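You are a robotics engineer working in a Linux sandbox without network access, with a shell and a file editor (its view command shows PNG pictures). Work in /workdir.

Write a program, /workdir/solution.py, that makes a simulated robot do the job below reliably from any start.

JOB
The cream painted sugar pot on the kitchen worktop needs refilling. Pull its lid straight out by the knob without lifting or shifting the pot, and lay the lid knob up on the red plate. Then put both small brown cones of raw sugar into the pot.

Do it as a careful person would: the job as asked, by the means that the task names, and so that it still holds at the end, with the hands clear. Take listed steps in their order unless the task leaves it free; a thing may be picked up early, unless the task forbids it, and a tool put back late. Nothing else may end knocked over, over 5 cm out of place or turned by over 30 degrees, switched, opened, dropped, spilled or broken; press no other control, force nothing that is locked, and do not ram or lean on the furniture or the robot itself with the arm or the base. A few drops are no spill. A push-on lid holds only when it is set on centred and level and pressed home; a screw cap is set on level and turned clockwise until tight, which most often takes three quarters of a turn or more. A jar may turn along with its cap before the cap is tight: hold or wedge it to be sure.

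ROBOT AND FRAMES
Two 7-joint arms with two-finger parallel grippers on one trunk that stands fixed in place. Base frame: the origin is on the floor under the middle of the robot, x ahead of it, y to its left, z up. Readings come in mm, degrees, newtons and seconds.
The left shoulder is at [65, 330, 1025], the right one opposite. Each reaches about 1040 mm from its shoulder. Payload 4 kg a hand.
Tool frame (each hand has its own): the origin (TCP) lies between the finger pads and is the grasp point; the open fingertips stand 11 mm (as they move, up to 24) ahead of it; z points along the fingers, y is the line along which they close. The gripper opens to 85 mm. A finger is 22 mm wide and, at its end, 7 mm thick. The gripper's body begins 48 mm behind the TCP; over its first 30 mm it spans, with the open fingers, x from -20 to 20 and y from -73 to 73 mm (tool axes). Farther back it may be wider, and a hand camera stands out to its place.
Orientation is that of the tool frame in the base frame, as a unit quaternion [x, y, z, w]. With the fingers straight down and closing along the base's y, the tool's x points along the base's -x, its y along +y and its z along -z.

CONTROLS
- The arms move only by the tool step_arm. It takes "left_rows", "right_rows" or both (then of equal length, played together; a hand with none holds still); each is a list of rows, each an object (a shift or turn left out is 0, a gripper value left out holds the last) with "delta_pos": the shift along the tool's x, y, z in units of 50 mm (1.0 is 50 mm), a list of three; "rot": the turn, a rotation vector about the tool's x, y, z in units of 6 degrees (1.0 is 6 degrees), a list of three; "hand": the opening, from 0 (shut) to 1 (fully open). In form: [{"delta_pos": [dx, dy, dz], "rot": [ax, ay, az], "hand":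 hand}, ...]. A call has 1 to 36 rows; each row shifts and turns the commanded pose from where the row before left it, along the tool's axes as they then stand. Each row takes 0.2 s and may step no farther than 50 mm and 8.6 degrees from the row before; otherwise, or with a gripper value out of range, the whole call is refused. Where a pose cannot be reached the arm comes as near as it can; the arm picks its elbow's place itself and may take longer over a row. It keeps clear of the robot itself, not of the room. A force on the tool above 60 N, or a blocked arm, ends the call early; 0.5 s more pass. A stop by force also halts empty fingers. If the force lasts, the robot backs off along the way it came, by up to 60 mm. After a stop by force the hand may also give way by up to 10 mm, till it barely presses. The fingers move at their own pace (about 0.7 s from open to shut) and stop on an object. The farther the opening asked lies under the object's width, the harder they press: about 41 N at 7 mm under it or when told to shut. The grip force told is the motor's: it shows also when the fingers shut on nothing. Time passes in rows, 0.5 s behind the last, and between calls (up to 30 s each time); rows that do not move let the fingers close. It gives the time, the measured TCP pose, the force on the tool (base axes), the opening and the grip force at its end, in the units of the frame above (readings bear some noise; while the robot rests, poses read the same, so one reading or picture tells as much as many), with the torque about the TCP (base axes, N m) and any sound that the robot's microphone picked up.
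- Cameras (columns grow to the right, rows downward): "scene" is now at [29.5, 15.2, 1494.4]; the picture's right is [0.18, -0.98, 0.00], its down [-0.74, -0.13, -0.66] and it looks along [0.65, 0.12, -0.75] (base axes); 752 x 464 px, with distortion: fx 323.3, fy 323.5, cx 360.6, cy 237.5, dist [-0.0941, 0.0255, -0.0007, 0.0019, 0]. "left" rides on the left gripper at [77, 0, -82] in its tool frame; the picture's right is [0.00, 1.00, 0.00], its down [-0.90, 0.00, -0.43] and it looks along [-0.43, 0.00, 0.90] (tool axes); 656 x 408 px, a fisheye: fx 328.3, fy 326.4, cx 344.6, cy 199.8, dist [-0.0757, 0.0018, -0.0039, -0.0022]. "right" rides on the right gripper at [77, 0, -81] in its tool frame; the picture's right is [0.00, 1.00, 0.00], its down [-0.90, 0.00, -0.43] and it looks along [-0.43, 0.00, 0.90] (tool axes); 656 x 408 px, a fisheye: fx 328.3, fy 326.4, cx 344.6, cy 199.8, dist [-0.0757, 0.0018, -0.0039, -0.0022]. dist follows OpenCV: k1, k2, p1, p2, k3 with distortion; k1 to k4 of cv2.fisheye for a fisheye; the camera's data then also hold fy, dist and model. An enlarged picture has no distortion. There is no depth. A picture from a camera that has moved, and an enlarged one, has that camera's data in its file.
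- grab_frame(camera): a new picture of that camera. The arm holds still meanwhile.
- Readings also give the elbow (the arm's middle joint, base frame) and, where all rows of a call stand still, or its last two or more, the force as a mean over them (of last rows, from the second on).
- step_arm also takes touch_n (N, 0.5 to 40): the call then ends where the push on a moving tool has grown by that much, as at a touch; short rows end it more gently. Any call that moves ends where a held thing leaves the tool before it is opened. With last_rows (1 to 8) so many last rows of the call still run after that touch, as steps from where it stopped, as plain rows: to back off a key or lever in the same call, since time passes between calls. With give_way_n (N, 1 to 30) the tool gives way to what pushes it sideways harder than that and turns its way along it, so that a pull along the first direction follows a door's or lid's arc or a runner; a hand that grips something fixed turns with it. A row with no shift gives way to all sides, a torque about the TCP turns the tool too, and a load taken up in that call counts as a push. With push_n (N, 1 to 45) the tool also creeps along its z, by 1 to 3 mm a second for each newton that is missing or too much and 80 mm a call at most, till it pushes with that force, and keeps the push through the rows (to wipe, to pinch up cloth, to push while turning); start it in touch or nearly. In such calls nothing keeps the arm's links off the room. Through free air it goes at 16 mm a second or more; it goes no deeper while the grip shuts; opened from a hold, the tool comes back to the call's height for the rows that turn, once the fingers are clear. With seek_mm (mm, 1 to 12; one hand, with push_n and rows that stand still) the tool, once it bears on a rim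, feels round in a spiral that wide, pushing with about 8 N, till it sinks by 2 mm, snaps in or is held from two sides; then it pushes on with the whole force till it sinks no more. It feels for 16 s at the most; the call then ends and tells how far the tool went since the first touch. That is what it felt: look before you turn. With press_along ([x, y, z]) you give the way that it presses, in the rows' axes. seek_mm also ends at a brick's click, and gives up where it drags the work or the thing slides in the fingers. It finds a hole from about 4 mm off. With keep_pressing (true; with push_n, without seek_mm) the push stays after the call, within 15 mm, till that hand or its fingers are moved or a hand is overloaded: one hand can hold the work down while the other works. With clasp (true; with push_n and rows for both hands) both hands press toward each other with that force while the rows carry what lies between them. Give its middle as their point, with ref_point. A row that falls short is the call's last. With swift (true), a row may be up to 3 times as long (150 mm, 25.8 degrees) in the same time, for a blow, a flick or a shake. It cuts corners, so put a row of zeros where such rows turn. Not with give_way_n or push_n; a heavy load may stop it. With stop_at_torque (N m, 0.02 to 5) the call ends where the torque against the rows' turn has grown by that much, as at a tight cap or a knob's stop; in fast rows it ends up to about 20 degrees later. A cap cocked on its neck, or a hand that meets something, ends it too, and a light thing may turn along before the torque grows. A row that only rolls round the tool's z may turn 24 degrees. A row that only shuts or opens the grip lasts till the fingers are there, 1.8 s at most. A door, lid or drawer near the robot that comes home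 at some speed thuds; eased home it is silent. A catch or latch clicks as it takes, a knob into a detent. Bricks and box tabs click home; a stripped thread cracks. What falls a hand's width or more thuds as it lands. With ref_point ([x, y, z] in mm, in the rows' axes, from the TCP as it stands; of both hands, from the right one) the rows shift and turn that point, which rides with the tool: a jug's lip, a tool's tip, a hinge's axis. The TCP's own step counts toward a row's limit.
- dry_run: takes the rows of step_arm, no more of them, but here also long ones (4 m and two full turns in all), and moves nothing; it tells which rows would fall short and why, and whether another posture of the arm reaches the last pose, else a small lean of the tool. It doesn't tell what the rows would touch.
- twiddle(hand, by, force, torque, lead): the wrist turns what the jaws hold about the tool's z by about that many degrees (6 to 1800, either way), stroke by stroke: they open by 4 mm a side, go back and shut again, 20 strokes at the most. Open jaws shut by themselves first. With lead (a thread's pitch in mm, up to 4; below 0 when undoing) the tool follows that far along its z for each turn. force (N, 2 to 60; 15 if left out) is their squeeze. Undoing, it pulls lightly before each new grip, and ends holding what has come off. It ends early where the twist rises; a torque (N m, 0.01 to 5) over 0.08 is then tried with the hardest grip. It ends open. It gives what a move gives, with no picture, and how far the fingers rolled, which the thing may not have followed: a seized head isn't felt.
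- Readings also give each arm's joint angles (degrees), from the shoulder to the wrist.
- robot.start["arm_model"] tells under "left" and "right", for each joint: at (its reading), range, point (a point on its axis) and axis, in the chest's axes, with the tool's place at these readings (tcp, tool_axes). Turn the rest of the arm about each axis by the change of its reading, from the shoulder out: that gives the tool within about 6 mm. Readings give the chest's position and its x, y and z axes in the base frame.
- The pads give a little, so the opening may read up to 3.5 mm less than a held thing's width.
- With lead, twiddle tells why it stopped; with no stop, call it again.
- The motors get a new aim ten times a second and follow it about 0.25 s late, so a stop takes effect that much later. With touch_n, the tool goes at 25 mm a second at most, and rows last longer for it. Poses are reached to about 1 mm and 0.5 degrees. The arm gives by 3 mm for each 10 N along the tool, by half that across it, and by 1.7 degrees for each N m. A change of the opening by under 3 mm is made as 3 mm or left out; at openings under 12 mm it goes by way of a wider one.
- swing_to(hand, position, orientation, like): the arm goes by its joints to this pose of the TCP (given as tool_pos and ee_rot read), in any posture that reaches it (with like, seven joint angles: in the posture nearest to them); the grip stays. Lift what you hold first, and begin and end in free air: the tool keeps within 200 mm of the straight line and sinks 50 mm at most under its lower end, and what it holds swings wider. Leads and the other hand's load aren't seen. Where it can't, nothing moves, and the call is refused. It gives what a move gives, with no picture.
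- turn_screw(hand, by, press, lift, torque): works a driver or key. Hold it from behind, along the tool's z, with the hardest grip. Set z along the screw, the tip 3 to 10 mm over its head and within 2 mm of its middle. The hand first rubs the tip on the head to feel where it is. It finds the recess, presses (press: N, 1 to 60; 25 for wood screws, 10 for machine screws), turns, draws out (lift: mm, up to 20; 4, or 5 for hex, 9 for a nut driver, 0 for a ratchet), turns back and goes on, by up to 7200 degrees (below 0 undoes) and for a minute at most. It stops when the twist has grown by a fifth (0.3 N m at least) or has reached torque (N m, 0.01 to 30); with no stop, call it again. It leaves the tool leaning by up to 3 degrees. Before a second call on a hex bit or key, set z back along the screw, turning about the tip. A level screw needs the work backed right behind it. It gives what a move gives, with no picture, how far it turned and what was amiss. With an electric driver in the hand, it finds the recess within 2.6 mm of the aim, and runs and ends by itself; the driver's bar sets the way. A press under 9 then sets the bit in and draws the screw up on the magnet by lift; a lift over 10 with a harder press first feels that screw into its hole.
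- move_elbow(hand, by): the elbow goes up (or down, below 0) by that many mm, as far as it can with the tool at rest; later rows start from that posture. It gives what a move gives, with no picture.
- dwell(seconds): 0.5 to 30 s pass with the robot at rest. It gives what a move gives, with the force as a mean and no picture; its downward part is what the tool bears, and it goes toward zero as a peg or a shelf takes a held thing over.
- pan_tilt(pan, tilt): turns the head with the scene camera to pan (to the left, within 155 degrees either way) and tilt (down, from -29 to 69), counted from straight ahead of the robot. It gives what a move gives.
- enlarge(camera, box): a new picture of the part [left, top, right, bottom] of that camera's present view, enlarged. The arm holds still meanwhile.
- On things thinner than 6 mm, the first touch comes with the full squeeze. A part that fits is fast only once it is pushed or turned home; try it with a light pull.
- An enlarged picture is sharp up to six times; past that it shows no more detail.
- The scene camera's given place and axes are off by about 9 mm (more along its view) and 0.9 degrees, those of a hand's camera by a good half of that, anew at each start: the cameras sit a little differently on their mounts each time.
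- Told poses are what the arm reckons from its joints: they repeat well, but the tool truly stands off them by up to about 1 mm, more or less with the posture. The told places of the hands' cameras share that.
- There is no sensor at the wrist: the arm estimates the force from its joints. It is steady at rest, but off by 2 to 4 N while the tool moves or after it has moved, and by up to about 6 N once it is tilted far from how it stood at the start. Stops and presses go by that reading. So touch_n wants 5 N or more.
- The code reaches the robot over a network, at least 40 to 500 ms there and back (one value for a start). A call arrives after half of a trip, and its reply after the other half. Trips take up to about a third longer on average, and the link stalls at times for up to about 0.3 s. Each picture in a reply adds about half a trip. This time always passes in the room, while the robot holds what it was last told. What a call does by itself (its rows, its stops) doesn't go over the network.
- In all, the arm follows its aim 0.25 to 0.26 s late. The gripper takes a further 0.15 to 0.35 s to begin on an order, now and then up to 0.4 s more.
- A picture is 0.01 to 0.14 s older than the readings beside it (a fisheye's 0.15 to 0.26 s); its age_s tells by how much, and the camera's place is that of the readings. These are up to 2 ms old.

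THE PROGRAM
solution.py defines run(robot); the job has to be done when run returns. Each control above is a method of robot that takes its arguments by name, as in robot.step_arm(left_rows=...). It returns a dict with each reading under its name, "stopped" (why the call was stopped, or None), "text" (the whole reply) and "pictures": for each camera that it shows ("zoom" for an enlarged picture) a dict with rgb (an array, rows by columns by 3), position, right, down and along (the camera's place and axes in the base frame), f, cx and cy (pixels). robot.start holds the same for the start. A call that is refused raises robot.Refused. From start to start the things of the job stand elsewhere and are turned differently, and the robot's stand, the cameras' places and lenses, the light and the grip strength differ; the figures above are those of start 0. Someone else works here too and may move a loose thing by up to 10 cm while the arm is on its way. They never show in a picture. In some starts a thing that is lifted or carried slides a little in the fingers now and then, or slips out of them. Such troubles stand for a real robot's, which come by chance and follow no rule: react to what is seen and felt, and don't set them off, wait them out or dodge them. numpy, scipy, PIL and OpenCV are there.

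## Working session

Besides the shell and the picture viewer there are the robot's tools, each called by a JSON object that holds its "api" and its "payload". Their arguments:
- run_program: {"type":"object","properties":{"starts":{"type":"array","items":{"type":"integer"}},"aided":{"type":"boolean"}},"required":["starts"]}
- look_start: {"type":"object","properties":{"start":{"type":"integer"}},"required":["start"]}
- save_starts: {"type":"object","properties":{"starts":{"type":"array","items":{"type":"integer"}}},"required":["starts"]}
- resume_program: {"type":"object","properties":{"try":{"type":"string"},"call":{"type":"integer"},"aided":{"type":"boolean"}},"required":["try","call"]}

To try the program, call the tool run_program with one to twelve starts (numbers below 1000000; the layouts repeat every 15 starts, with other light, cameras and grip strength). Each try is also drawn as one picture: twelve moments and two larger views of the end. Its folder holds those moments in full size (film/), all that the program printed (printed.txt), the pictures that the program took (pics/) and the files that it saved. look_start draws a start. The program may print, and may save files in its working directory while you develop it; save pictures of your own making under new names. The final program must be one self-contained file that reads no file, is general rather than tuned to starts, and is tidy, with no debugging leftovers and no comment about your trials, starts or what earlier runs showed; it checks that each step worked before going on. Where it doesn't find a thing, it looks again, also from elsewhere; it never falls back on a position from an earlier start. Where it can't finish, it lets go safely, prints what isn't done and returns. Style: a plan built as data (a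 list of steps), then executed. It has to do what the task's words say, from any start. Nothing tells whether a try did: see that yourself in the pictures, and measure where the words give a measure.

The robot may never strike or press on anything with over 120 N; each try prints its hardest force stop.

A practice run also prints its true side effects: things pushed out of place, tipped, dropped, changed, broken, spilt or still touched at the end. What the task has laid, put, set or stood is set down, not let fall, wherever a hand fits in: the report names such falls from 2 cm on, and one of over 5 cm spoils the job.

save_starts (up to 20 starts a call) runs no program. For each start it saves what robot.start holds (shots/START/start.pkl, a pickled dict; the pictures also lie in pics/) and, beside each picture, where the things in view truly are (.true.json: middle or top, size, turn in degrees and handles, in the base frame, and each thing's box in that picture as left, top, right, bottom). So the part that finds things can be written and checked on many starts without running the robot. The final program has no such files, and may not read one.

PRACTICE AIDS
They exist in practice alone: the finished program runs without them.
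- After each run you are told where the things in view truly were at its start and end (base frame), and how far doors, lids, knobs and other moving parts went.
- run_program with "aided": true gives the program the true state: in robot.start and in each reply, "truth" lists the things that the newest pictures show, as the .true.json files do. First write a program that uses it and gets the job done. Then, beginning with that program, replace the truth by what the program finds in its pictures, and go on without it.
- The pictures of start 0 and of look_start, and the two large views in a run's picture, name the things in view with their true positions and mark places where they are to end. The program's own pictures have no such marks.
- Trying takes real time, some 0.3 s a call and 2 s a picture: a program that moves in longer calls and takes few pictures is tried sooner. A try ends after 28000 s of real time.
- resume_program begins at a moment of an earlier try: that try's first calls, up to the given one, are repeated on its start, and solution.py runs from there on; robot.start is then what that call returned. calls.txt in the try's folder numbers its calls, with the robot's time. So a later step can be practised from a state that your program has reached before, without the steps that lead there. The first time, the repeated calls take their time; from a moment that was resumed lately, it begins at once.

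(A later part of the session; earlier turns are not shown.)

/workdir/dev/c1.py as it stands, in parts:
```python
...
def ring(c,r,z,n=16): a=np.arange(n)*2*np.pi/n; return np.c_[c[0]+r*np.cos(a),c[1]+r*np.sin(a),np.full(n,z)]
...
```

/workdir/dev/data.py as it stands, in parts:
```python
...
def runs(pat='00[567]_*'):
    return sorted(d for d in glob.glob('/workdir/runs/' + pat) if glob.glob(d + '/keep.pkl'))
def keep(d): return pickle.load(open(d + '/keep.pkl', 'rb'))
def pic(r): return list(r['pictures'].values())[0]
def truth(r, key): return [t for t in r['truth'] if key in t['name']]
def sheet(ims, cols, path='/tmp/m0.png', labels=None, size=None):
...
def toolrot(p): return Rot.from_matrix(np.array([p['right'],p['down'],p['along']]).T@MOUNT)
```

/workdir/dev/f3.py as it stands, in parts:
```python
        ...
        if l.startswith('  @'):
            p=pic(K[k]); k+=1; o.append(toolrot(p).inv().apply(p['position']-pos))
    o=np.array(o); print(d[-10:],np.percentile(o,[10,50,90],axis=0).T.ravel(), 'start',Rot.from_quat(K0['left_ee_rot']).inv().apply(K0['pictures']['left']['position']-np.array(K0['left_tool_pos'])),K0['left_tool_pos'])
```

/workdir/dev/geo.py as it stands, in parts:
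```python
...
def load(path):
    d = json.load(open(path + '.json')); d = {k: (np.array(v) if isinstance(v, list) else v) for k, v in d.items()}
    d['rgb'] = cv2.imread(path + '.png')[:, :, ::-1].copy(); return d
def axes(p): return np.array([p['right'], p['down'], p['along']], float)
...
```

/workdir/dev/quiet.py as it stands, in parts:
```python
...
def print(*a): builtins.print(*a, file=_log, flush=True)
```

```bash
cd /workdir/dev; cat > p1_see.py <<'E'
"""Refill the sugar pot: lid onto the red plate, then both sugar cones into the pot.

Lengths are in mm and angles in degrees, in the robot's base frame unless said otherwise.
Things are found by matching the outlines of their known shapes to the pictures.
"""
import math
from collections import namedtuple

import cv2
import numpy as np
from scipy.spatial.transform import Rotation

UP = np.array([0.0, 0.0, 1.0])
WORKTOP = 910.0

# ---------------------------------------------------------------- the things

# A colour is a range of log(red / green), a range of log(blue / green) and a least green.
RED = ((0.8, 3.0), (-0.7, 0.2), 0)
CREAM = ((-0.2, 0.14), (-0.6, -0.05), 45)
BROWN = ((0.17, 0.55), (-0.8, -0.3), 12)
PINK = ((0.35, 0.85), (-0.17, 0.17), 40)
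TEAL = ((-0.9, -0.14), (-0.35, 0.1), 40)

# A turned solid. profile: (radius, height, weight of that ring's edge) from bottom to top;
# body: (radius, height) of rings that show its colour; least: the least score of a match.
Shape = namedtuple('Shape', 'profile body colour least')
PLATE = Shape([(0, 15, 0), (99, 15, 0), (99, 17, 1), (70, 6, 0.6), (0, 6, 0)],
              [(63, 6), (82, 11)], RED, 0.12)
SHUT_POT = Shape([(0, 0, 0), (31, 0, 1), (51.5, 40, 1), (40, 87, 0), (44.4, 93, 0), (44.4, 95, 1),
                  (10.9, 118, 0), (10.9, 129, 1), (8.85, 132, 1), (0, 132, 0)],
                 [(20, 15), (38, 45), (30, 95)], CREAM, 0.15)
OPEN_POT = Shape([(0, 91, 0), (43.6, 91, 0), (43.6, 92, 1), (35.3, 88, 1), (35.2, 87, 0), (0, 87, 0)],
                 [(39.5, 90)], CREAM, 0.25)
LID = Shape([(0, 0, 0), (44.4, 0, 0), (44.4, 3, 1), (10.9, 26, 0), (10.9, 37, 1.5), (8.85, 40, 3), (0, 40, 0)],
            [(20, 20), (36, 9)], CREAM, 0.2)
CONE = Shape([(0, -18, 0), (16.7, -18, 1), (10.8, 18, 1.5), (0, 18, 0)],
             [(11, -12), (7, 14)], BROWN, 0.3)
TUB = Shape([(0, 150, 0), (75, 150, 1), (75, 162, 1), (0, 162, 0)], [(30, 162), (62, 162)], PINK, 0.1)
BOTTLE = Shape([(0, 0, 0), (42, 0, 1), (42, 210, 0), (0, 210, 0)], [(24, 8), (24, 30), (24, 160)], TEAL, 0.03)

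# pose: the place of the shape's origin and the direction of its axis, six numbers.
Match = namedtuple('Match', 'pose score')


def unit(v):
    return v / (np.linalg.norm(v, axis=-1, keepdims=True) + 1e-9)


def heading(angle):
    return np.array([math.cos(math.radians(angle)), math.sin(math.radians(angle)), 0.0])


def bearing(v):
    return math.degrees(math.atan2(v[1], v[0]))


def at(point, z):
    return np.array([point[0], point[1], z], float)


def apart(a, b):
    return math.hypot(a[0] - b[0], a[1] - b[1])


# ---------------------------------------------------------------- seeing

class Picture:
    """A picture with its camera; eye, if given, replaces the camera's told place."""

    def __init__(self, data, eye=None, shrink=1):
        self.rgb = np.asarray(data['rgb'], np.float32)
        if shrink != 1:
            self.rgb = cv2.resize(self.rgb, None, fx=1 / shrink, fy=1 / shrink, interpolation=cv2.INTER_AREA)
        self.eye = np.array(data['position'] if eye is None else eye, float)
        self.axes = np.array([data['right'], data['down'], data['along']], float)
        self.focal = np.array([data['f'], data.get('fy', data['f'])]) / shrink
        self.middle = (np.array([data['cx'], data['cy']]) + 0.5) / shrink - 0.5
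        self.model, self.dist = data.get('model'), data.get('dist')
        self.smooth = cv2.GaussianBlur(self.rgb, (0, 0), 0.8)
        self.fields = {}

    def project(self, points):
        local = (points - self.eye) @ self.axes.T
        xy, z, k = local[..., :2], local[..., 2:], self.dist
        if self.model == 'fisheye':
            r = np.linalg.norm(xy, axis=-1, keepdims=True) + 1e-9
            t = np.minimum(np.arctan2(r, z), 1.4)
            t2 = t * t
            xy = xy / r * t * (1 + t2 * (k[0] + t2 * (k[1] + t2 * (k[2] + t2 * k[3]))))
        else:
            xy = np.clip(xy / np.maximum(z, 1e-3), -5, 5)
            if k is not None:
                a, b = xy[..., :1], xy[..., 1:]
                r2 = a * a + b * b
                skew = [2 * k[2] * a * b + k[3] * (r2 + 2 * a * a), k[2] * (r2 + 2 * b * b) + 2 * k[3] * a * b]
                xy = xy * (1 + r2 * (k[0] + r2 * (k[1] + r2 * k[4]))) + np.concatenate(skew, -1)
        return xy * self.focal + self.middle

    def pixel_size(self, point):
        return np.linalg.norm(point - self.eye) / self.focal[0]

    def sample(self, field, pixels):
        flat = np.clip(pixels.reshape(-1, 2), -10, 5000).astype(np.float32)
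        grid = np.pad(flat, ((0, -len(flat) % 512), (0, 0))).reshape(-1, 512, 2)
        values = cv2.remap(field, grid, None, cv2.INTER_LINEAR).reshape((-1,) + field.shape[2:])
        return values[:len(flat)].reshape(pixels.shape[:-1] + field.shape[2:])

    def mask(self, colour):
        if colour not in self.fields:
            (r0, r1), (b0, b1), least = colour
            red, green, blue = cv2.split(np.log(self.smooth + 4))
            r, b = red - green, blue - green
            inside = (r > r0) & (r < r1) & (b > b0) & (b < b1) & (self.smooth[..., 1] > least)
            self.fields[colour] = inside.astype(np.float32)
        return self.fields[colour]

    def edges(self, spread):
        """Each edge's doubled angle as a vector, the longer the sharper it stands out from its surroundings."""
        if 0 not in self.fields:
            red, green, blue = cv2.split(np.log(self.smooth + 12))
            layers = cv2.merge([(red + green + blue) / 3, 2.5 * (red - green), 1.75 * (blue - green)])
            gx, gy = cv2.Scharr(layers, -1, 1, 0) / 32, cv2.Scharr(layers, -1, 0, 1) / 32
            energy = (gx * gx + gy * gy).sum(-1) + 1e-12
            strength = np.sqrt(energy)
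            sharp = np.tanh(strength / (cv2.GaussianBlur(strength, (0, 0), 4) + 0.01) / 1.5)
            doubled = np.dstack([(gx * gx - gy * gy).sum(-1), (2 * gx * gy).sum(-1)])
            self.fields[0] = doubled * (sharp / energy)[..., None]
        if spread not in self.fields:
            self.fields[spread] = cv2.GaussianBlur(self.fields[0], (0, 0), spread)
        return self.fields[spread]

    def edge_score(self, points, tangents, weights, spread):
        """How well edges of the picture run along the given curves, for each set of curves."""
        pixels = self.project(points)
        du, dv = np.moveaxis(unit(self.project(points + tangents) - pixels), -1, 0)
        edge = self.sample(self.edges(spread), pixels)
        along = edge[..., 0] * (dv * dv - du * du) - edge[..., 1] * 2 * du * dv
        return (along * weights).sum(-1) / (weights.sum(-1) + 1e-9)


def spokes(poses, eye, count):
    """Directions round each pose's axis, counted from the side of the eye: outward and along the ring."""
    origin, axis = poses[:, :3], unit(poses[:, 3:])
    sideways = unit(np.cross(axis, eye - origin + 1e-3))
    toward = np.cross(sideways, axis)
    angles = np.arange(count)[:, None] * 2 * np.pi / count
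    cos, sin = np.cos(angles), np.sin(angles)
    return cos * toward[:, None] + sin * sideways[:, None], cos * sideways[:, None] - sin * toward[:, None]


def outline(shape, poses, eye, count):
    """Points, tangents and weights of the rings and flanks that a shape shows to the eye."""
    radius, height, weight = np.array(shape.profile, float).T
    rise, inward = np.diff(height), -np.diff(radius)
    origin, axis = poses[:, :3], unit(poses[:, 3:])
    outward, around = spokes(poses, eye, count)
    above = ((eye - origin) * axis).sum(-1, keepdims=True)
    beside = ((eye - origin)[:, None] * outward).sum(-1)
    facing = [rise[i] * (beside - radius[i]) + inward[i] * (above - height[i]) > 0 for i in range(len(rise))]
    parts = []
    for i in np.flatnonzero(weight):
        convex = rise[i - 1] * inward[i] > inward[i - 1] * rise[i]
        seen = facing[i - 1] | facing[i] if convex else facing[i - 1] & facing[i]
        parts.append(((origin + height[i] * axis)[:, None] + radius[i] * outward, around,
                      seen * weight[i] * 2 * np.pi * radius[i] / count))
    shares = np.linspace(0.1, 0.9, count // 5)[:, None]
    for i in np.flatnonzero(rise > 8):
        cos = np.clip((radius[i] - inward[i] * (above - height[i]) / rise[i]) / (beside[:, :1] + 1e-6), -1, 1)
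        for side in (-1, 1):
            out = cos * outward[:, 0] + side * np.sqrt(1 - cos * cos) * around[:, 0]
            foot, flank = origin + height[i] * axis + radius[i] * out, rise[i] * axis - inward[i] * out
            length = (abs(cos) < 1) * np.linalg.norm(np.cross(flank, unit(foot - eye)), axis=-1, keepdims=True)
            parts.append((foot[:, None] + shares * flank[:, None], unit(flank)[:, None].repeat(len(shares), 1),
                          length.repeat(len(shares), 1) / len(shares)))
    return [np.concatenate(part, 1) for part in zip(*parts)]


def colour_share(picture, shape, poses):
    origin, axis = poses[:, None, :3], unit(poses[:, None, 3:])
    outward, _ = spokes(poses, picture.eye, 8)
    points = np.concatenate([origin + h * axis + r * outward for r, h in shape.body], 1)
    return picture.sample(picture.mask(shape.colour), picture.project(points)).mean(-1)


def rate(picture, shape, poses, spread, count=48):
    """The score of each pose: its outline's fit, times the share of its body that has the right colour."""
    scores = np.zeros(len(poses))
    for first in range(0, len(poses), 5000):
        share = colour_share(picture, shape, poses[first:first + 5000])
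        chosen = np.flatnonzero(share > 0.3)
        if len(chosen):
            curves = outline(shape, poses[first + chosen], picture.eye, count)
            scores[first + chosen] = share[chosen] * picture.edge_score(*curves, spread)
    return scores


def lattice(*ranges):
    return np.stack(np.meshgrid(*ranges, indexing='ij'), -1).reshape(-1, len(ranges))


def climb(score, start, steps):
    """Pattern search for the best score(values, spread), from blurred edges to sharp ones."""
    best = np.array(start, float)
    moves = lattice(*[(0, -step, step) if step else (0,) for step in steps])
    for spread, scale in ((1.5, 1), (0.8, 0.5), (0.8, 0.25)):
        for _ in range(15):
            scores = score(best + moves * scale, spread)
            best = best + moves[np.argmax(scores)] * scale
            if np.argmax(scores) == 0:
                break
    return Match(best, float(scores.max()))


def refine(picture, shape, pose, lift=0.0, tilt=0.0):
    """Fit a pose sideways, and in height and tilt where steps for those are given."""
    step = picture.pixel_size(pose[:3])
    best = climb(lambda poses, spread: rate(picture, shape, poses, spread), pose, (step, step, lift, tilt, tilt, 0))
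    return Match(np.r_[best.pose[:3], unit(best.pose[3:])], best.score)


def search(picture, shape, centre, reach, axes=(UP,), count=1):
    """The best matches of a shape at the height of centre and within reach of it, the best first."""
    step = max(2.5 * picture.pixel_size(centre), reach / 130)
    line = np.arange(-(reach // step), reach // step + 1) * step
    places = lattice(line, line, [0])
    places = places[np.linalg.norm(places, axis=1) <= reach] + centre
    poses = np.concatenate([np.c_[places, np.tile(axis, (len(places), 1))] for axis in axes])
    scores = rate(picture, shape, poses, 1.5, 20)
    matches = []
    while len(matches) < count + 2 and scores.max() > 0:
        pose = poses[np.argmax(scores)]
        scores[np.linalg.norm(poses[:, :3] - pose[:3], axis=1) < 20] = 0
        matches.append(refine(picture, shape, pose, tilt=0.06 if len(axes) > 1 else 0))
    return sorted(matches, key=lambda match: -match.score)[:count]


def find(pictures, shape, centre, reach):
    """The best match in any of the pictures, or None if none is good enough."""
    matches = [match for picture in pictures for match in search(picture, shape, centre, reach)]
    return max((match for match in matches if match.score >= shape.least), key=lambda match: match.score, default=None)
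E
cat > ev.py <<'E'
from data import *
from p1_see import *
import time,sys
np.set_printoptions(precision=2,suppress=True,linewidth=170)
cal=pickle.load(open('/tmp/cal.pkl','rb'))
def fixed(data,R,q):
    d=dict(data); W=R*Rot.from_rotvec(np.radians(q[3:]))*R.inv()
    d['position']=data['position']+R.apply(q[:3])
    for k in('right','down','along'): d[k]=W.apply(data[k])
    return d
def P(d,K,k,shrink=1):
    base=pic(K[k-1] if 'zoom' in K[k]['tag'] else K[k]); return Picture(fixed(pic(K[k]),toolrot(base),cal[d]),shrink=shrink)
def where(K,name):
    for r in K:
        t=[t for t in r['truth'] if t['name']==name]
        if t: return np.array(t[0]['centre'],float)
def show(ms,X):
    return '/'.join('%.2f@%d'%(m.score,apart(m.pose,X)) for m in ms) if X is not None else '/'.join('%.2f@?'%m.score for m in ms)
E
cat > ev1.py <<'E'
from ev import *
for d in runs():
    K=keep(d); p=Picture(K[0]['pictures']['scene']); t=time.time()
    print(d[-11:],*['%s %s'%(n[:5],show(search(p,sh,np.array([500,200,910.]),900,count=2),where(K,n))) for n,sh in(('stall plate',PLATE),('painted sugar pot',SHUT_POT))],'%.1fs'%(time.time()-t),end=' || ')
    for n,sh in(('stall plate',PLATE),('painted sugar pot',SHUT_POT),('storage tub',TUB),('hand gel bottle',BOTTLE)):
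        print(n[:5],*[show(search(P(d,K,k),sh,at(where(K,'painted sugar pot'),910),400,count=2),where(K,n)) for k in(1,2)],end=' | ')
    print('%.1fs'%(time.time()-t))
E
python3 ev1.py
```

```text
/005_start1 stall 0.45@11/0.45@12 paint 0.21@255/0.21@247 0.6s || stall 0.76@0/0.14@34 0.75@0/0.16@33 | paint 0.32@1/0.20@27 0.40@1/0.23@211 | stora 0.65@2/0.65@2 0.22@1/0.19@12 | hand  0.12@5/0.10@16 0.21@21/0.19@13 | 2.2s
005_start10 stall 0.34@59/0.34@61 paint 0.41@57/0.41@57 0.7s || stall 0.64@1/0.64@1 0.66@1/0.17@33 | paint 0.49@2/0.48@2 0.44@1/0.44@1 | stora 0.67@3/0.67@3 0.66@4/0.66@5 | hand  0.40@5/0.39@19 0.51@17/0.51@17 | 2.2s
/005_start2 stall 0.04@564/0.04@560 paint 0.45@16/0.45@16 0.7s || stall 0.62@1/0.17@24 0.63@1/0.17@31 | paint 0.49@0/0.49@0 0.46@2/0.28@230 | stora 0.69@3/0.69@3 0.63@3/0.63@3 | hand  0.40@4/0.39@17 0.54@3/0.52@15 | 2.3s
006_start11 stall 0.14@4/0.14@4 paint 0.42@4/0.42@4 0.8s || stall 0.56@3/0.56@3 0.53@1/0.14@33 | paint 0.48@0/0.21@198 0.43@1/0.23@186 | stora 0.66@3/0.66@3 0.60@2/0.59@2 | hand  0.39@16/0.33@32 0.55@20/0.50@6 | 2.5s
006_start12 stall 0.42@17/0.38@29 paint 0.42@12/0.42@11 0.7s || stall 0.58@0/0.58@0 0.76@0/0.76@0 | paint 0.49@3/0.21@239 0.46@2/0.46@2 | stora 0.69@3/0.69@3 0.63@3/0.63@3 | hand  0.44@8/0.39@9 0.55@8/0.55@8 | 2.3s
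006_start13 stall 0.30@36/0.30@36 paint 0.39@31/0.39@30 0.7s || stall 0.56@3/0.18@19 0.54@1/0.13@30 | paint 0.45@1/0.20@194 0.46@3/0.23@181 | stora 0.68@2/0.68@2 0.61@0/0.61@0 | hand  0.35@7/0.35@19 0.41@17/0.41@16 | 2.3s
006_start14 stall 0.39@26/0.39@26 paint 0.43@20/0.43@21 0.8s || stall 0.58@1/0.16@22 0.57@2/0.15@32 | paint 0.48@1/0.48@1 0.47@3/0.27@229 | stora 0.67@2/0.67@2 0.63@2/0.63@2 | hand  0.37@19/0.35@32 0.52@15/0.52@15 | 2.4s
006_start15 stall 0.31@11/0.31@11 paint 0.45@19/0.45@19 0.8s || stall 0.46@0/0.46@0 0.54@1/0.54@1 | paint 0.48@1/0.18@191 0.35@0/0.26@181 | stora 0.68@3/0.68@3 0.66@3/0.66@3 | hand  0.38@14/0.37@6 0.50@18/0.50@18 | 2.4s
/006_start3 stall 0.02@539/0.02@526 paint 0.42@2/0.42@2 0.8s || stall 0.52@2/0.52@2 0.49@3/0.49@4 | paint 0.35@1/0.14@381 0.43@3/0.26@183 | stora 0.64@2/0.64@2 0.59@3/0.59@3 | hand  0.46@18/0.46@18 0.45@18/0.45@18 | 2.4s
/006_start4 stall 0.08@881/0.07@882 paint 0.44@1/0.44@1 0.9s || stall 0.62@2/0.17@24 0.57@3/0.18@30 | paint 0.37@1/0.19@239 0.45@2/0.27@229 | stora 0.69@3/0.69@3 0.68@3/0.68@3 | hand  0.40@3/0.38@19 0.51@6/0.51@16 | 2.6s
/006_start5 stall 0.09@934/0.07@20 paint 0.42@9/0.42@9 0.8s || stall 0.57@2/0.57@2 0.55@3/0.55@3 | paint 0.48@1/0.21@200 0.43@1/0.20@187 | stora 0.66@3/0.66@4 0.58@2/0.58@3 | hand  0.37@17/0.36@6 0.55@7/0.55@7 | 2.6s
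/006_start6 stall 0.24@30/0.24@30 paint 0.40@24/0.40@24 0.7s || stall 0.63@1/0.20@31 0.58@0/0.17@32 | paint 0.51@1/0.17@233 0.47@1/0.28@230 | stora 0.70@2/0.70@2 0.67@1/0.67@1 | hand  0.45@15/0.41@15 0.58@17/0.58@18 | 2.3s
/006_start7 stall 0.09@30/0.03@89 paint 0.43@32/0.43@32 0.8s || stall 0.59@2/0.59@2 0.53@1/0.53@1 | paint 0.33@3/0.18@187 0.35@1/0.26@178 | stora 0.67@2/0.67@2 0.64@3/0.64@3 | hand  0.42@18/0.38@25 0.43@20/0.40@7 | 2.5s
/006_start8 stall 0.08@11/0.08@12 paint 0.42@11/0.42@11 0.9s || stall 0.62@2/0.62@2 0.56@1/0.56@2 | paint 0.48@2/0.16@239 0.46@2/0.46@2 | stora 0.69@2/0.69@2 0.63@1/0.63@2 | hand  0.42@17/0.42@18 0.55@18/0.51@8 | 2.5s
/006_start9 stall 0.38@31/0.38@31 paint 0.37@26/0.37@25 0.7s || stall 0.62@1/0.62@1 0.75@2/0.75@2 | paint 0.48@3/0.20@201 0.46@2/0.46@2 | stora 0.69@1/0.69@2 0.62@1/0.62@1 | hand  0.41@16/0.40@6 0.47@18/0.47@17 | 2.3s
007_start10 stall 0.34@59/0.34@61 paint 0.41@57/0.41@57 0.7s || stall 0.64@0/0.64@0 0.65@0/0.16@35 | paint 0.48@1/0.48@2 0.45@0/0.45@0 | stora 0.67@3/0.67@4 0.67@4/0.67@4 | hand  0.40@9/0.38@19 0.50@15/0.50@4 | 2.3s
007_start12 stall 0.41@18/0.37@29 paint 0.42@12/0.42@11 0.8s || stall 0.58@2/0.58@2 0.76@0/0.76@0 | paint 0.49@2/0.20@238 0.46@2/0.46@2 | stora 0.68@2/0.68@2 0.62@3/0.62@3 | hand  0.44@6/0.40@5 0.55@8/0.55@8 | 2.4s
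007_start14 stall 0.39@26/0.39@26 paint 0.43@20/0.43@21 0.8s || stall 0.57@2/0.16@23 0.56@0/0.16@32 | paint 0.48@1/0.13@45 0.47@1/0.26@229 | stora 0.67@3/0.67@3 0.62@3/0.62@3 | hand  0.38@20/0.37@4 0.52@16/0.52@16 | 2.5s
007_start15 stall 0.31@11/0.31@11 paint 0.45@19/0.45@19 0.7s || stall 0.46@1/0.19@19 0.50@3/0.49@1 | paint 0.49@0/0.18@191 0.35@1/0.27@180 | stora 0.68@2/0.68@2 0.65@2/0.65@2 | hand  0.39@14/0.37@4 0.50@18/0.44@11 | 2.3s
/007_start6 stall 0.24@30/0.24@30 paint 0.40@24/0.40@24 0.8s || stall 0.64@2/0.64@1 0.59@3/0.15@33 | paint 0.50@0/0.17@232 0.49@2/0.28@229 | stora 0.70@1/0.70@1 0.66@0/0.65@0 | hand  0.45@15/0.41@14 0.55@16/0.55@16 | 2.4s
```

```bash
cd /workdir/dev; sed -i 's/\[(63, 6), (82, 11)\], RED, 0.12)/[(63, 6), (82, 11)], RED, 0.22)/; s/(30, 95)\], CREAM, 0.15)/(30, 95)], CREAM, 0.3)/' p1_see.py
cat > ev2.py <<'E'
from ev import *
tr=[];fa=[];t0=time.time();n=0
for d in runs():
    K=keep(d); pot=where(K,'painted sugar pot')
    for k,r in enumerate(K):
        if r.get('tag') not in('survey','cones','lost'): continue
        p=P(d,K,k); T=[t for t in truth(r,'cone') if t['centre'][2]<931 and apart(t['centre'],pot)>50]
        ms=search(p,CONE,at(p.eye+120*unit(at(p.axes[2],0)),928),400,count=8); n+=1
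        used=set()
        for t in T:
            hit=[i for i,m in enumerate(ms) if apart(m.pose,t['centre'])<25]; used|=set(hit)
            s=ms[hit[0]].score if hit else 0; uv=p.project(np.array(t['centre'],float))
            if s<0.28 or t.get('tilt'): print(d[-11:],k,t['centre'],t.get('tilt'),'rank',hit,'%.2f'%s,uv.round(), 'best false %.2f'%max([m.score for m in ms if all(apart(m.pose,u['centre'])>25 for u in T)]+[0]))
            tr.append(s)
        f=[(m.score,d[-11:],k,m.pose[:2].round()) for i,m in enumerate(ms) if i not in used]
        fa+=f[:1]
print(np.percentile(tr,[5,10,25,50,90]),np.percentile([f[0] for f in fa],[10,50,90,100]),(time.time()-t0)/n)
for f in sorted(fa,key=lambda f:-f[0])[:8]: print(f)
E
python3 ev2.py
```

```text
005_start10 2 [516.0, 424.0, 928.0] 0 rank [] 0.00 [193. 324.] best false 0.24
005_start10 20 [516.0, 424.0, 928.0] 0 rank [] 0.00 [193. 325.] best false 0.23
/005_start2 2 [409.0, 374.0, 928.0] 0 rank [] 0.00 [217. 334.] best false 0.24
/005_start2 12 [409.0, 374.0, 928.0] 0 rank [] 0.00 [217. 336.] best false 0.23
006_start13 2 [478.0, 441.0, 928.0] 0 rank [] 0.00 [204. 328.] best false 0.18
006_start13 12 [478.0, 441.0, 928.0] 0 rank [] 0.00 [204. 328.] best false 0.21
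006_start14 32 [545.0, 298.0, 924.0] 99 rank [] 0.00 [379. 293.] best false 0.23
006_start14 33 [545.0, 298.0, 924.0] 99 rank [] 0.00 [387. 228.] best false 0.27
006_start14 34 [545.0, 298.0, 924.0] 99 rank [1] 0.20 [271. 226.] best false 0.22
006_start14 39 [558.0, 299.0, 924.0] 99 rank [3] 0.19 [339. 227.] best false 0.26
006_start14 40 [558.0, 299.0, 924.0] 99 rank [] 0.00 [385. 217.] best false 0.25
006_start14 41 [558.0, 299.0, 924.0] 99 rank [4] 0.18 [270. 215.] best false 0.21
006_start14 46 [566.0, 306.0, 924.0] 99 rank [5] 0.15 [326. 240.] best false 0.22
006_start15 32 [485.0, 284.0, 928.0] 0 rank [] 0.00 [349. 281.] best false 0.28
006_start15 33 [485.0, 284.0, 928.0] 0 rank [6] 0.19 [439. 292.] best false 0.23
006_start15 39 [467.0, 289.0, 928.0] 0 rank [] 0.00 [337. 255.] best false 0.24
/006_start3 2 [479.0, 424.0, 928.0] 0 rank [] 0.00 [196. 295.] best false 0.18
/006_start3 12 [479.0, 424.0, 928.0] 0 rank [] 0.00 [196. 296.] best false 0.20
/006_start5 2 [388.0, 428.0, 928.0] 0 rank [] 0.00 [196. 361.] best false 0.19
/006_start5 12 [388.0, 428.0, 928.0] 0 rank [] 0.00 [198. 361.] best false 0.22
/006_start6 2 [564.0, 387.0, 928.0] 0 rank [] 0.00 [209. 273.] best false 0.26
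/006_start6 16 [564.0, 387.0, 928.0] 0 rank [] 0.00 [209. 273.] best false 0.27
/006_start6 21 [522.0, 410.0, 924.0] 99 rank [] 0.00 [305. 277.] best false 0.21
/006_start6 26 [535.0, 412.0, 924.0] 99 rank [0, 6] 0.25 [339. 217.] best false 0.20
/006_start6 26 [717.0, 385.0, 928.0] 0 rank [] 0.00 [425. -36.] best false 0.20
/006_start6 27 [535.0, 412.0, 924.0] 99 rank [7] 0.21 [301. 305.] best false 0.26
/006_start6 28 [535.0, 412.0, 924.0] 99 rank [] 0.00 [193. 295.] best false 0.27
/006_start6 33 [539.0, 410.0, 924.0] 99 rank [6] 0.16 [345. 234.] best false 0.22
/006_start6 33 [717.0, 385.0, 928.0] 0 rank [] 0.00 [428. -24.] best false 0.22
/006_start6 34 [539.0, 410.0, 924.0] 99 rank [6] 0.23 [302. 302.] best false 0.28
/006_start6 35 [539.0, 410.0, 924.0] 99 rank [] 0.00 [194. 292.] best false 0.26
/006_start6 40 [546.0, 411.0, 924.0] 99 rank [1] 0.20 [341. 229.] best false 0.22
/006_start6 40 [717.0, 385.0, 928.0] 0 rank [] 0.00 [424. -20.] best false 0.22
/006_start6 41 [546.0, 411.0, 924.0] 99 rank [4] 0.23 [302. 295.] best false 0.26
/006_start6 42 [546.0, 411.0, 924.0] 99 rank [] 0.00 [193. 288.] best false 0.27
/006_start6 47 [552.0, 412.0, 924.0] 99 rank [2] 0.18 [340. 232.] best false 0.22
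/006_start6 47 [717.0, 385.0, 928.0] 0 rank [] 0.00 [424. -12.] best false 0.22
007_start10 2 [516.0, 424.0, 928.0] 0 rank [] 0.00 [192. 325.] best false 0.25
007_start10 12 [516.0, 424.0, 928.0] 0 rank [] 0.00 [191. 325.] best false 0.26
007_start12 17 [555.0, 449.0, 928.0] 0 rank [] 0.00 [330. 290.] best false 0.23
/007_start6 2 [564.0, 387.0, 928.0] 0 rank [] 0.00 [210. 274.] best false 0.25
/007_start6 20 [564.0, 387.0, 928.0] 0 rank [] 0.00 [208. 274.] best false 0.27
[0.   0.   0.35 0.44 0.51] [0.2  0.24 0.28 0.32] 0.3591882104326965
(0.31868193473975714, '/006_start9', 11, array([722., 351.]))
(0.3141036288809333, '/006_start9', 1, array([721., 351.]))
(0.2930124910686168, '/007_start6', 1, array([809., 300.]))
(0.2893128881005077, '/006_start9', 32, array([655., 111.]))
(0.282066358487969, '/005_start2', 37, array([731., 416.]))
(0.28156297602561814, '/006_start4', 11, array([766., 323.]))
(0.28097333924715834, '/005_start2', 26, array([730., 416.]))
(0.2801297943656748, '/006_start6', 1, array([809., 301.]))
```

```bash
cd /workdir/dev; cat > ev3.py <<'E'
from ev import *
LY=[heading(a)*0.987-0.162*UP for a in range(0,360,20)]
fa=[];t0=time.time();n=0
for d in runs():
    K=keep(d); pot=where(K,'painted sugar pot')
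    for k,r in enumerate(K):
        if r.get('tag') not in('survey','cones','lost','cone'): continue
        T=[t for t in truth(r,'cone') if t['centre'][2]<931 and apart(t['centre'],pot)>50]
        if not any(t.get('tilt') for t in T) and k!=1: continue
        p=P(d,K,k)
        ms=search(p,CONE,at(p.eye+120*unit(at(p.axes[2],0)),923.8),330,LY,count=5); n+=1
        print(d[-11:],k,r['tag'],' '.join('%.2f%s'%(m.score,''.join(('L%d'%apart(m.pose,t['centre']) if t.get('tilt') else 'u') for t in T if apart(m.pose,t['centre'])<30)) for m in ms), [p.project(np.array(t['centre'],float)).round().tolist() for t in T if t.get('tilt')])
print((time.time()-t0)/n)
E
python3 ev3.py
cat > ev4.py <<'E'
from ev import *
LY=[heading(a)*0.987-0.162*UP for a in range(0,360,15)]
for mmpp in(0.25,0.35,0.5,0.7):
  up=[];ly=[];fa=[];cross=[];t0=time.time()
  for d in runs():
    K=keep(d)
    for k,r in enumerate(K):
        if r.get('tag') not in('cone_zoom','cone_near_zoom'): continue
        p=P(d,K,k); T=[t for t in truth(r,'cone') if t['centre'][2]<931 and np.abs(p.project(np.array(t['centre'],float))-328).max()<60]
        if not T: continue
        c=np.array(T[0]['centre'],float); p=P(d,K,k,mmpp/p.pixel_size(c))
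        a=search(p,CONE,at(c+[3,4,0],928),12); b=search(p,CONE,at(c+[3,4,0],923.8),12,LY)
        if T[0].get('tilt'): ly.append((b[0].score,apart(b[0].pose,c),a[0].score))
        else: up.append((a[0].score,apart(a[0].pose,c),b[0].score))
  print(mmpp,'upright',np.percentile(up,[0,5,50,95,100],axis=0).T.ravel(),'\n  lying',np.percentile(ly,[0,50,100],axis=0).T.ravel(),time.time()-t0)
E
python3 ev4.py
```

```text
/005_start1 1 survey 0.47 0.44 0.40 0.40 0.36 []
005_start10 1 survey 0.35 0.35 0.34 0.34 0.33u []
/005_start2 1 survey 0.44 0.44 0.41u 0.40 0.36 []
006_start11 1 survey 0.37 0.37 0.35 0.35 0.34 []
006_start12 1 survey 0.40 0.40 0.37 0.37 0.37 []
006_start13 1 survey 0.35 0.35 0.34 0.33 0.31 []
006_start14 1 survey 0.44 0.39 0.37 0.37 0.36 []
006_start14 32 lost 0.41 0.41 0.39 0.37 0.33 [[379.0, 293.0]]
006_start14 33 cones 0.39L1 0.39 0.39 0.36 0.34 [[387.0, 228.0]]
006_start14 34 cones 0.40 0.38L1 0.33 0.33 0.32 [[271.0, 226.0]]
006_start14 35 cone 0.43L1 0.42 0.40 0.33 0.33 [[340.0, 162.0]]
006_start14 39 lost 0.42 0.41 0.34 0.27 0.26 [[339.0, 227.0]]
006_start14 40 cones 0.38 0.38 0.36 0.36 0.35 [[385.0, 217.0]]
006_start14 41 cones 0.42 0.41 0.35 0.29 0.28 [[270.0, 215.0]]
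006_start14 42 cone 0.41L0 0.41 0.41 0.40 0.37 [[340.0, 164.0]]
006_start14 46 lost 0.42 0.35 0.34 0.28 0.26 [[326.0, 240.0]]
006_start15 1 survey 0.45u 0.35 0.34 0.32 0.31 []
/006_start3 1 survey 0.42 0.42 0.39 0.36 0.36 []
/006_start4 1 survey 0.43 0.42 0.41 0.38 0.38 []
/006_start5 1 survey 0.41 0.40 0.38 0.36 0.36 []
/006_start6 1 survey 0.45 0.39 0.37 0.36 0.36 []
/006_start6 21 lost 0.35 0.34u 0.32 0.31 0.31 [[305.0, 277.0]]
/006_start6 22 cone 0.60L1 0.37 0.36 0.36 0.34 [[342.0, 155.0]]
/006_start6 26 lost 0.35 0.32L3 0.29 0.28 0.25 [[339.0, 217.0]]
/006_start6 27 cones 0.48u 0.46L0 0.43 0.39 0.38 [[301.0, 305.0]]
/006_start6 28 cones 0.45u 0.38 0.37 0.35 0.34 [[193.0, 295.0]]
/006_start6 29 cone 0.50L1 0.43 0.36 0.32 0.30 [[340.0, 157.0]]
/006_start6 33 lost 0.32 0.30 0.27 0.27 0.26L27 [[345.0, 234.0]]
/006_start6 34 cones 0.46L0 0.42 0.37 0.36 0.35 [[302.0, 302.0]]
/006_start6 35 cones 0.45u 0.38 0.38 0.37 0.36 [[194.0, 292.0]]
/006_start6 36 cone 0.52L0 0.36 0.33 0.31 0.29 [[339.0, 158.0]]
/006_start6 40 lost 0.31 0.29 0.26 0.24L12 0.21 [[341.0, 229.0]]
/006_start6 41 cones 0.42 0.38 0.36 0.36 0.35 [[302.0, 295.0]]
/006_start6 42 cones 0.43 0.42u 0.39 0.37 0.35 [[193.0, 288.0]]
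/006_start6 43 cone 0.52L1 0.38 0.38 0.36 0.34 [[339.0, 156.0]]
/006_start6 47 lost 0.34 0.32 0.30L10 0.29 0.25 [[340.0, 232.0]]
/006_start7 1 survey 0.41 0.36 0.35 0.33 0.31 []
/006_start8 1 survey 0.46 0.42u 0.40u 0.37 0.36 []
/006_start9 1 survey 0.47u 0.42 0.41 0.37 0.34 []
007_start10 1 survey 0.36 0.34 0.34 0.34 0.33 []
007_start12 1 survey 0.42 0.42 0.38 0.38 0.37 []
007_start14 1 survey 0.44 0.38 0.34 0.34 0.34 []
007_start15 1 survey 0.43u 0.35 0.34 0.34 0.33 []
/007_start6 1 survey 0.46 0.38 0.38 0.36 0.33 []
4.572649798609993
0.25 upright [0.52 0.57 0.66 0.7  0.71 0.15 0.29 0.76 1.54 2.26 0.17 0.18 0.22 0.3  0.45] 
  lying [0.57 0.65 0.73 0.94 1.46 2.06 0.09 0.15 0.23] 28.708770990371704
0.35 upright [0.57 0.61 0.67 0.71 0.72 0.2  0.27 0.75 1.58 2.21 0.18 0.2  0.25 0.31 0.44] 
  lying [0.6  0.66 0.71 0.95 1.51 2.06 0.13 0.17 0.24] 16.60065507888794
0.5 upright [0.59 0.61 0.67 0.7  0.71 0.17 0.26 0.73 1.61 2.21 0.21 0.23 0.27 0.35 0.42] 
  lying [0.59 0.65 0.68 0.9  1.56 2.06 0.16 0.2  0.26] 9.99480152130127
0.7 upright [0.56 0.58 0.64 0.67 0.68 0.14 0.24 0.72 1.56 2.21 0.22 0.25 0.29 0.35 0.42] 
  lying [0.56 0.61 0.64 0.87 1.58 2.1  0.17 0.21 0.28] 7.440266132354736
```

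```bash
cd /workdir/dev; cat > ev5.py <<'E'
from ev import *
R={}
for d in runs():
    K=keep(d); pot=where(K,'painted sugar pot'); plate=where(K,'stall plate')
    for k,r in enumerate(K):
        tag=r.get('tag'); lid=truth(r,'pot lid')
        if tag in('lid','lid_near','lid_down','inside') and lid:
            p=P(d,K,k); c=np.array(lid[0]['centre'],float)-[0,0,20]
            m=search(p,LID,at(c+[20,10,0],1002 if c[2]>960 else 916),130,count=4)
            f=refine(p,LID,m[0].pose,1.,0.02) if m else None
            if not m: print('none',d,k,tag); continue
            knob=lambda q:q[:3]+35*q[3:]
            R.setdefault('lid '+tag,[]).append([m[0].score,apart(m[0].pose,c),f.score,apart(knob(f.pose),c),f.pose[2]-c[2],np.degrees(np.arccos(f.pose[5])),max([x.score for x in m if apart(x.pose,c)>15]+[0])])
            if lid[0].get('tilt'): print(d[-11:],k,tag,lid[0]['centre'],lid[0]['tilt'],R['lid '+tag][-1])
        if tag in('pot','pot_near','inside','lid_down','plate','cones'):
            p=P(d,K,k); m=search(p,OPEN_POT,at(pot+[20,10,0],910),130,count=4)
            R.setdefault('pot '+tag,[]).append([m[0].score,apart(m[0].pose,pot),max([x.score for x in m if apart(x.pose,pot)>15]+[0])] if m else [0,0,0])
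        if tag in('lid','plate','plate_near','lid_down','inside','lid_held'):
            p=P(d,K,k); m=search(p,PLATE,at(plate+[20,10,0],910),130,count=4)
            R.setdefault('plate '+tag,[]).append([m[0].score,apart(m[0].pose,plate),max([x.score for x in m if apart(x.pose,plate)>15]+[0])] if m else [0,0,0])
        if tag in('lid','survey'):
            p=P(d,K,k); m=search(p,OPEN_POT,at(pot+[20,10,0],910),130); R.setdefault('FALSE open pot in '+tag,[]).append([m[0].score if m else 0])
        if tag in('inside','pot'):
            p=P(d,K,k); m=search(p,LID,at(pot,1002),60); R.setdefault('FALSE lid in '+tag,[]).append([m[0].score if m else 0])
for k,v in sorted(R.items()): print(k,len(v),*np.percentile(v,[0,50,100],axis=0).T)
E
time python3 ev5.py
```

```text
FALSE lid in inside 37 [0.09 0.13 0.18]
FALSE lid in pot 38 [0.11 0.15 0.21]
FALSE open pot in lid 25 [0.15 0.19 0.24]
FALSE open pot in survey 40 [0.22 0.29 0.37]
lid inside 37 [0.11 0.35 0.38] [ 0.51  1.87 37.03] [0.13 0.36 0.4 ] [ 0.04  2.87 41.16] [-9.25 -1.    3.25] [0.41 2.08 5.34] [0.09 0.12 0.15]
lid lid 25 [0.49 0.58 0.61] [0.28 0.93 2.71] [0.53 0.59 0.61] [0.2  0.71 2.17] [-1.75  0.75  5.  ] [0.   0.29 1.43] [0.06 0.12 0.14]
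lid lid_down 20 [0.35 0.41 0.46] [0.12 0.61 1.5 ] [0.4  0.45 0.47] [0.16 0.66 2.13] [-3.   -1.    0.75] [0.   1.03 2.  ] [0.08 0.1  0.13]
lid lid_near 25 [0.44 0.51 0.56] [0.01 0.37 2.09] [0.5  0.54 0.57] [0.07 0.43 1.83] [0.25 1.25 3.5 ] [0.   0.57 1.43] [0.12 0.15 0.19]
plate inside 37 [0.17 0.6  0.73] [0.49 1.46 2.82] [0.06 0.14 0.19]
plate lid 25 [0.22 0.62 0.78] [0.14 1.31 4.24] [0.06 0.14 0.26]
plate lid_down 20 [0.7  0.74 0.81] [0.12 0.61 2.56] [0.11 0.14 0.17]
plate lid_held 25 [0.1  0.57 0.7 ] [0.48 1.45 3.24] [0.05 0.14 0.17]
plate plate 20 [0.28 0.33 0.39] [0.18 0.75 1.41] [0.06 0.08 0.1 ]
plate plate_near 20 [0.33 0.37 0.43] [0.13 0.53 2.  ] [0.05 0.08 0.11]
pot cones 106 [0.24 0.61 0.64] [0.07 1.32 4.73] [0.   0.2  0.27]
pot inside 37 [0.65 0.75 0.79] [0.11 0.4  0.94] [0.04 0.08 0.19]
pot lid_down 20 [0.42 0.6  0.62] [0.23 0.89 2.44] [0.09 0.16 0.29]
pot plate 20 [0.56 0.6  0.63] [0.4  1.73 3.75] [0.09 0.22 0.26]
pot pot 38 [0.62 0.69 0.72] [0.14 0.7  1.27] [0.04 0.07 0.17]
pot pot_near 37 [0.38 0.5  0.57] [0.12 0.6  1.53] [0.04 0.06 0.12]
real	1m19.952s
user	1m18.479s
sys	0m1.386s
```

```bash
cd /workdir/dev; cat > ev6.py <<'E'
from ev import *
ims=[];lab=[]
line=np.arange(-33,33.1,1.); G=lattice(line,line,[0]); G=G[np.linalg.norm(G,axis=1)<32]
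for d in runs():
    K=keep(d); pot=where(K,'painted sugar pot'); out=[]; first=True
    for k,r in enumerate(K):
        tag=r.get('tag')
        if tag=='inside_zoom' or (tag=='pot' and first):
            first=False
            p=P(d,K,k,3 if 'zoom' in tag else 1); uv=p.project(G+at(pot,997))
            rgb=p.sample(cv2.GaussianBlur(p.rgb,(0,0),1.2),uv); rg=np.log((rgb[:,0]+2)/(rgb[:,1]+2))
            n=len([t for t in truth(K[k-1],'cone') if apart(t['centre'],pot)<45 and t['centre'][2]<990]) if 'zoom' in tag else 0
            out.append('%d: %d %d %d (med %.2f)'%(n,(rg>0.1).sum(),(rg>0.2).sum(),(rg>0.3).sum(),np.median(rg)))
            if n==2 : ims.append(np.clip((p.rgb/255)**.5*400,0,255)); lab.append(d[-9:])
    print(d[-11:],' | '.join(out))
sheet(ims,6,labels=lab,size=(200,200))
E
python3 ev6.py
```

```text
/005_start1 0: 0 0 0 (med -0.05) | 1: 311 279 223 (med -0.02) | 2: 874 738 534 (med -0.02)
005_start10 0: 1 0 0 (med -0.00) | 1: 307 244 213 (med -0.01) | 2: 920 804 611 (med 0.01)
/005_start2 0: 1199 0 0 (med 0.01) | 1: 971 423 256 (med 0.03) | 2: 1086 619 421 (med 0.04)
006_start11 0: 15 0 0 (med -0.05) | 1: 531 251 184 (med -0.02) | 2: 1155 823 625 (med 0.00)
006_start12 0: 428 0 0 (med -0.06) | 1: 746 300 252 (med -0.00) | 2: 960 460 315 (med 0.01)
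006_start13 0: 0 0 0 (med -0.03) | 1: 332 247 204 (med -0.02) | 2: 609 433 285 (med -0.01)
006_start14 0: 102 0 0 (med -0.01) | 1: 825 451 401 (med 0.02)
006_start15 0: 0 0 0 (med -0.08) | 1: 318 273 0 (med -0.05) | 2: 851 706 224 (med -0.04)
/006_start3 0: 0 0 0 (med -0.08) | 1: 279 240 13 (med -0.07) | 2: 557 377 8 (med -0.06)
/006_start4 0: 11 0 0 (med -0.03) | 1: 476 282 243 (med -0.02) | 2: 1104 858 617 (med 0.00)
/006_start5 0: 351 0 0 (med 0.05) | 1: 731 304 276 (med 0.06) | 2: 1421 898 766 (med 0.08)
/006_start6 
/006_start7 0: 5 0 0 (med -0.07) | 1: 462 260 104 (med -0.06) | 2: 1124 722 333 (med -0.03)
/006_start8 0: 930 0 0 (med -0.01) | 1: 848 321 269 (med 0.01) | 2: 1362 906 735 (med 0.06)
/006_start9 0: 23 0 0 (med -0.00) | 1: 471 289 241 (med 0.01) | 2: 1146 892 555 (med 0.02)
007_start10 0: 0 0 0 (med -0.02) | 1: 290 250 170 (med -0.01) | 2: 887 788 587 (med -0.00)
007_start12 0: 138 0 0 (med -0.04) | 1: 692 294 265 (med -0.02) | 2: 1210 824 636 (med 0.02)
007_start14 0: 98 0 0 (med 0.00) | 1: 620 297 258 (med 0.01) | 2: 1148 750 519 (med 0.05)
007_start15 0: 0 0 0 (med -0.07) | 1: 313 267 4 (med -0.05) | 2: 883 703 197 (med -0.04)
/007_start6 0: 0 0 0 (med -0.07) | 1: 393 269 241 (med -0.03) | 2: 978 836 580 (med -0.01)
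```

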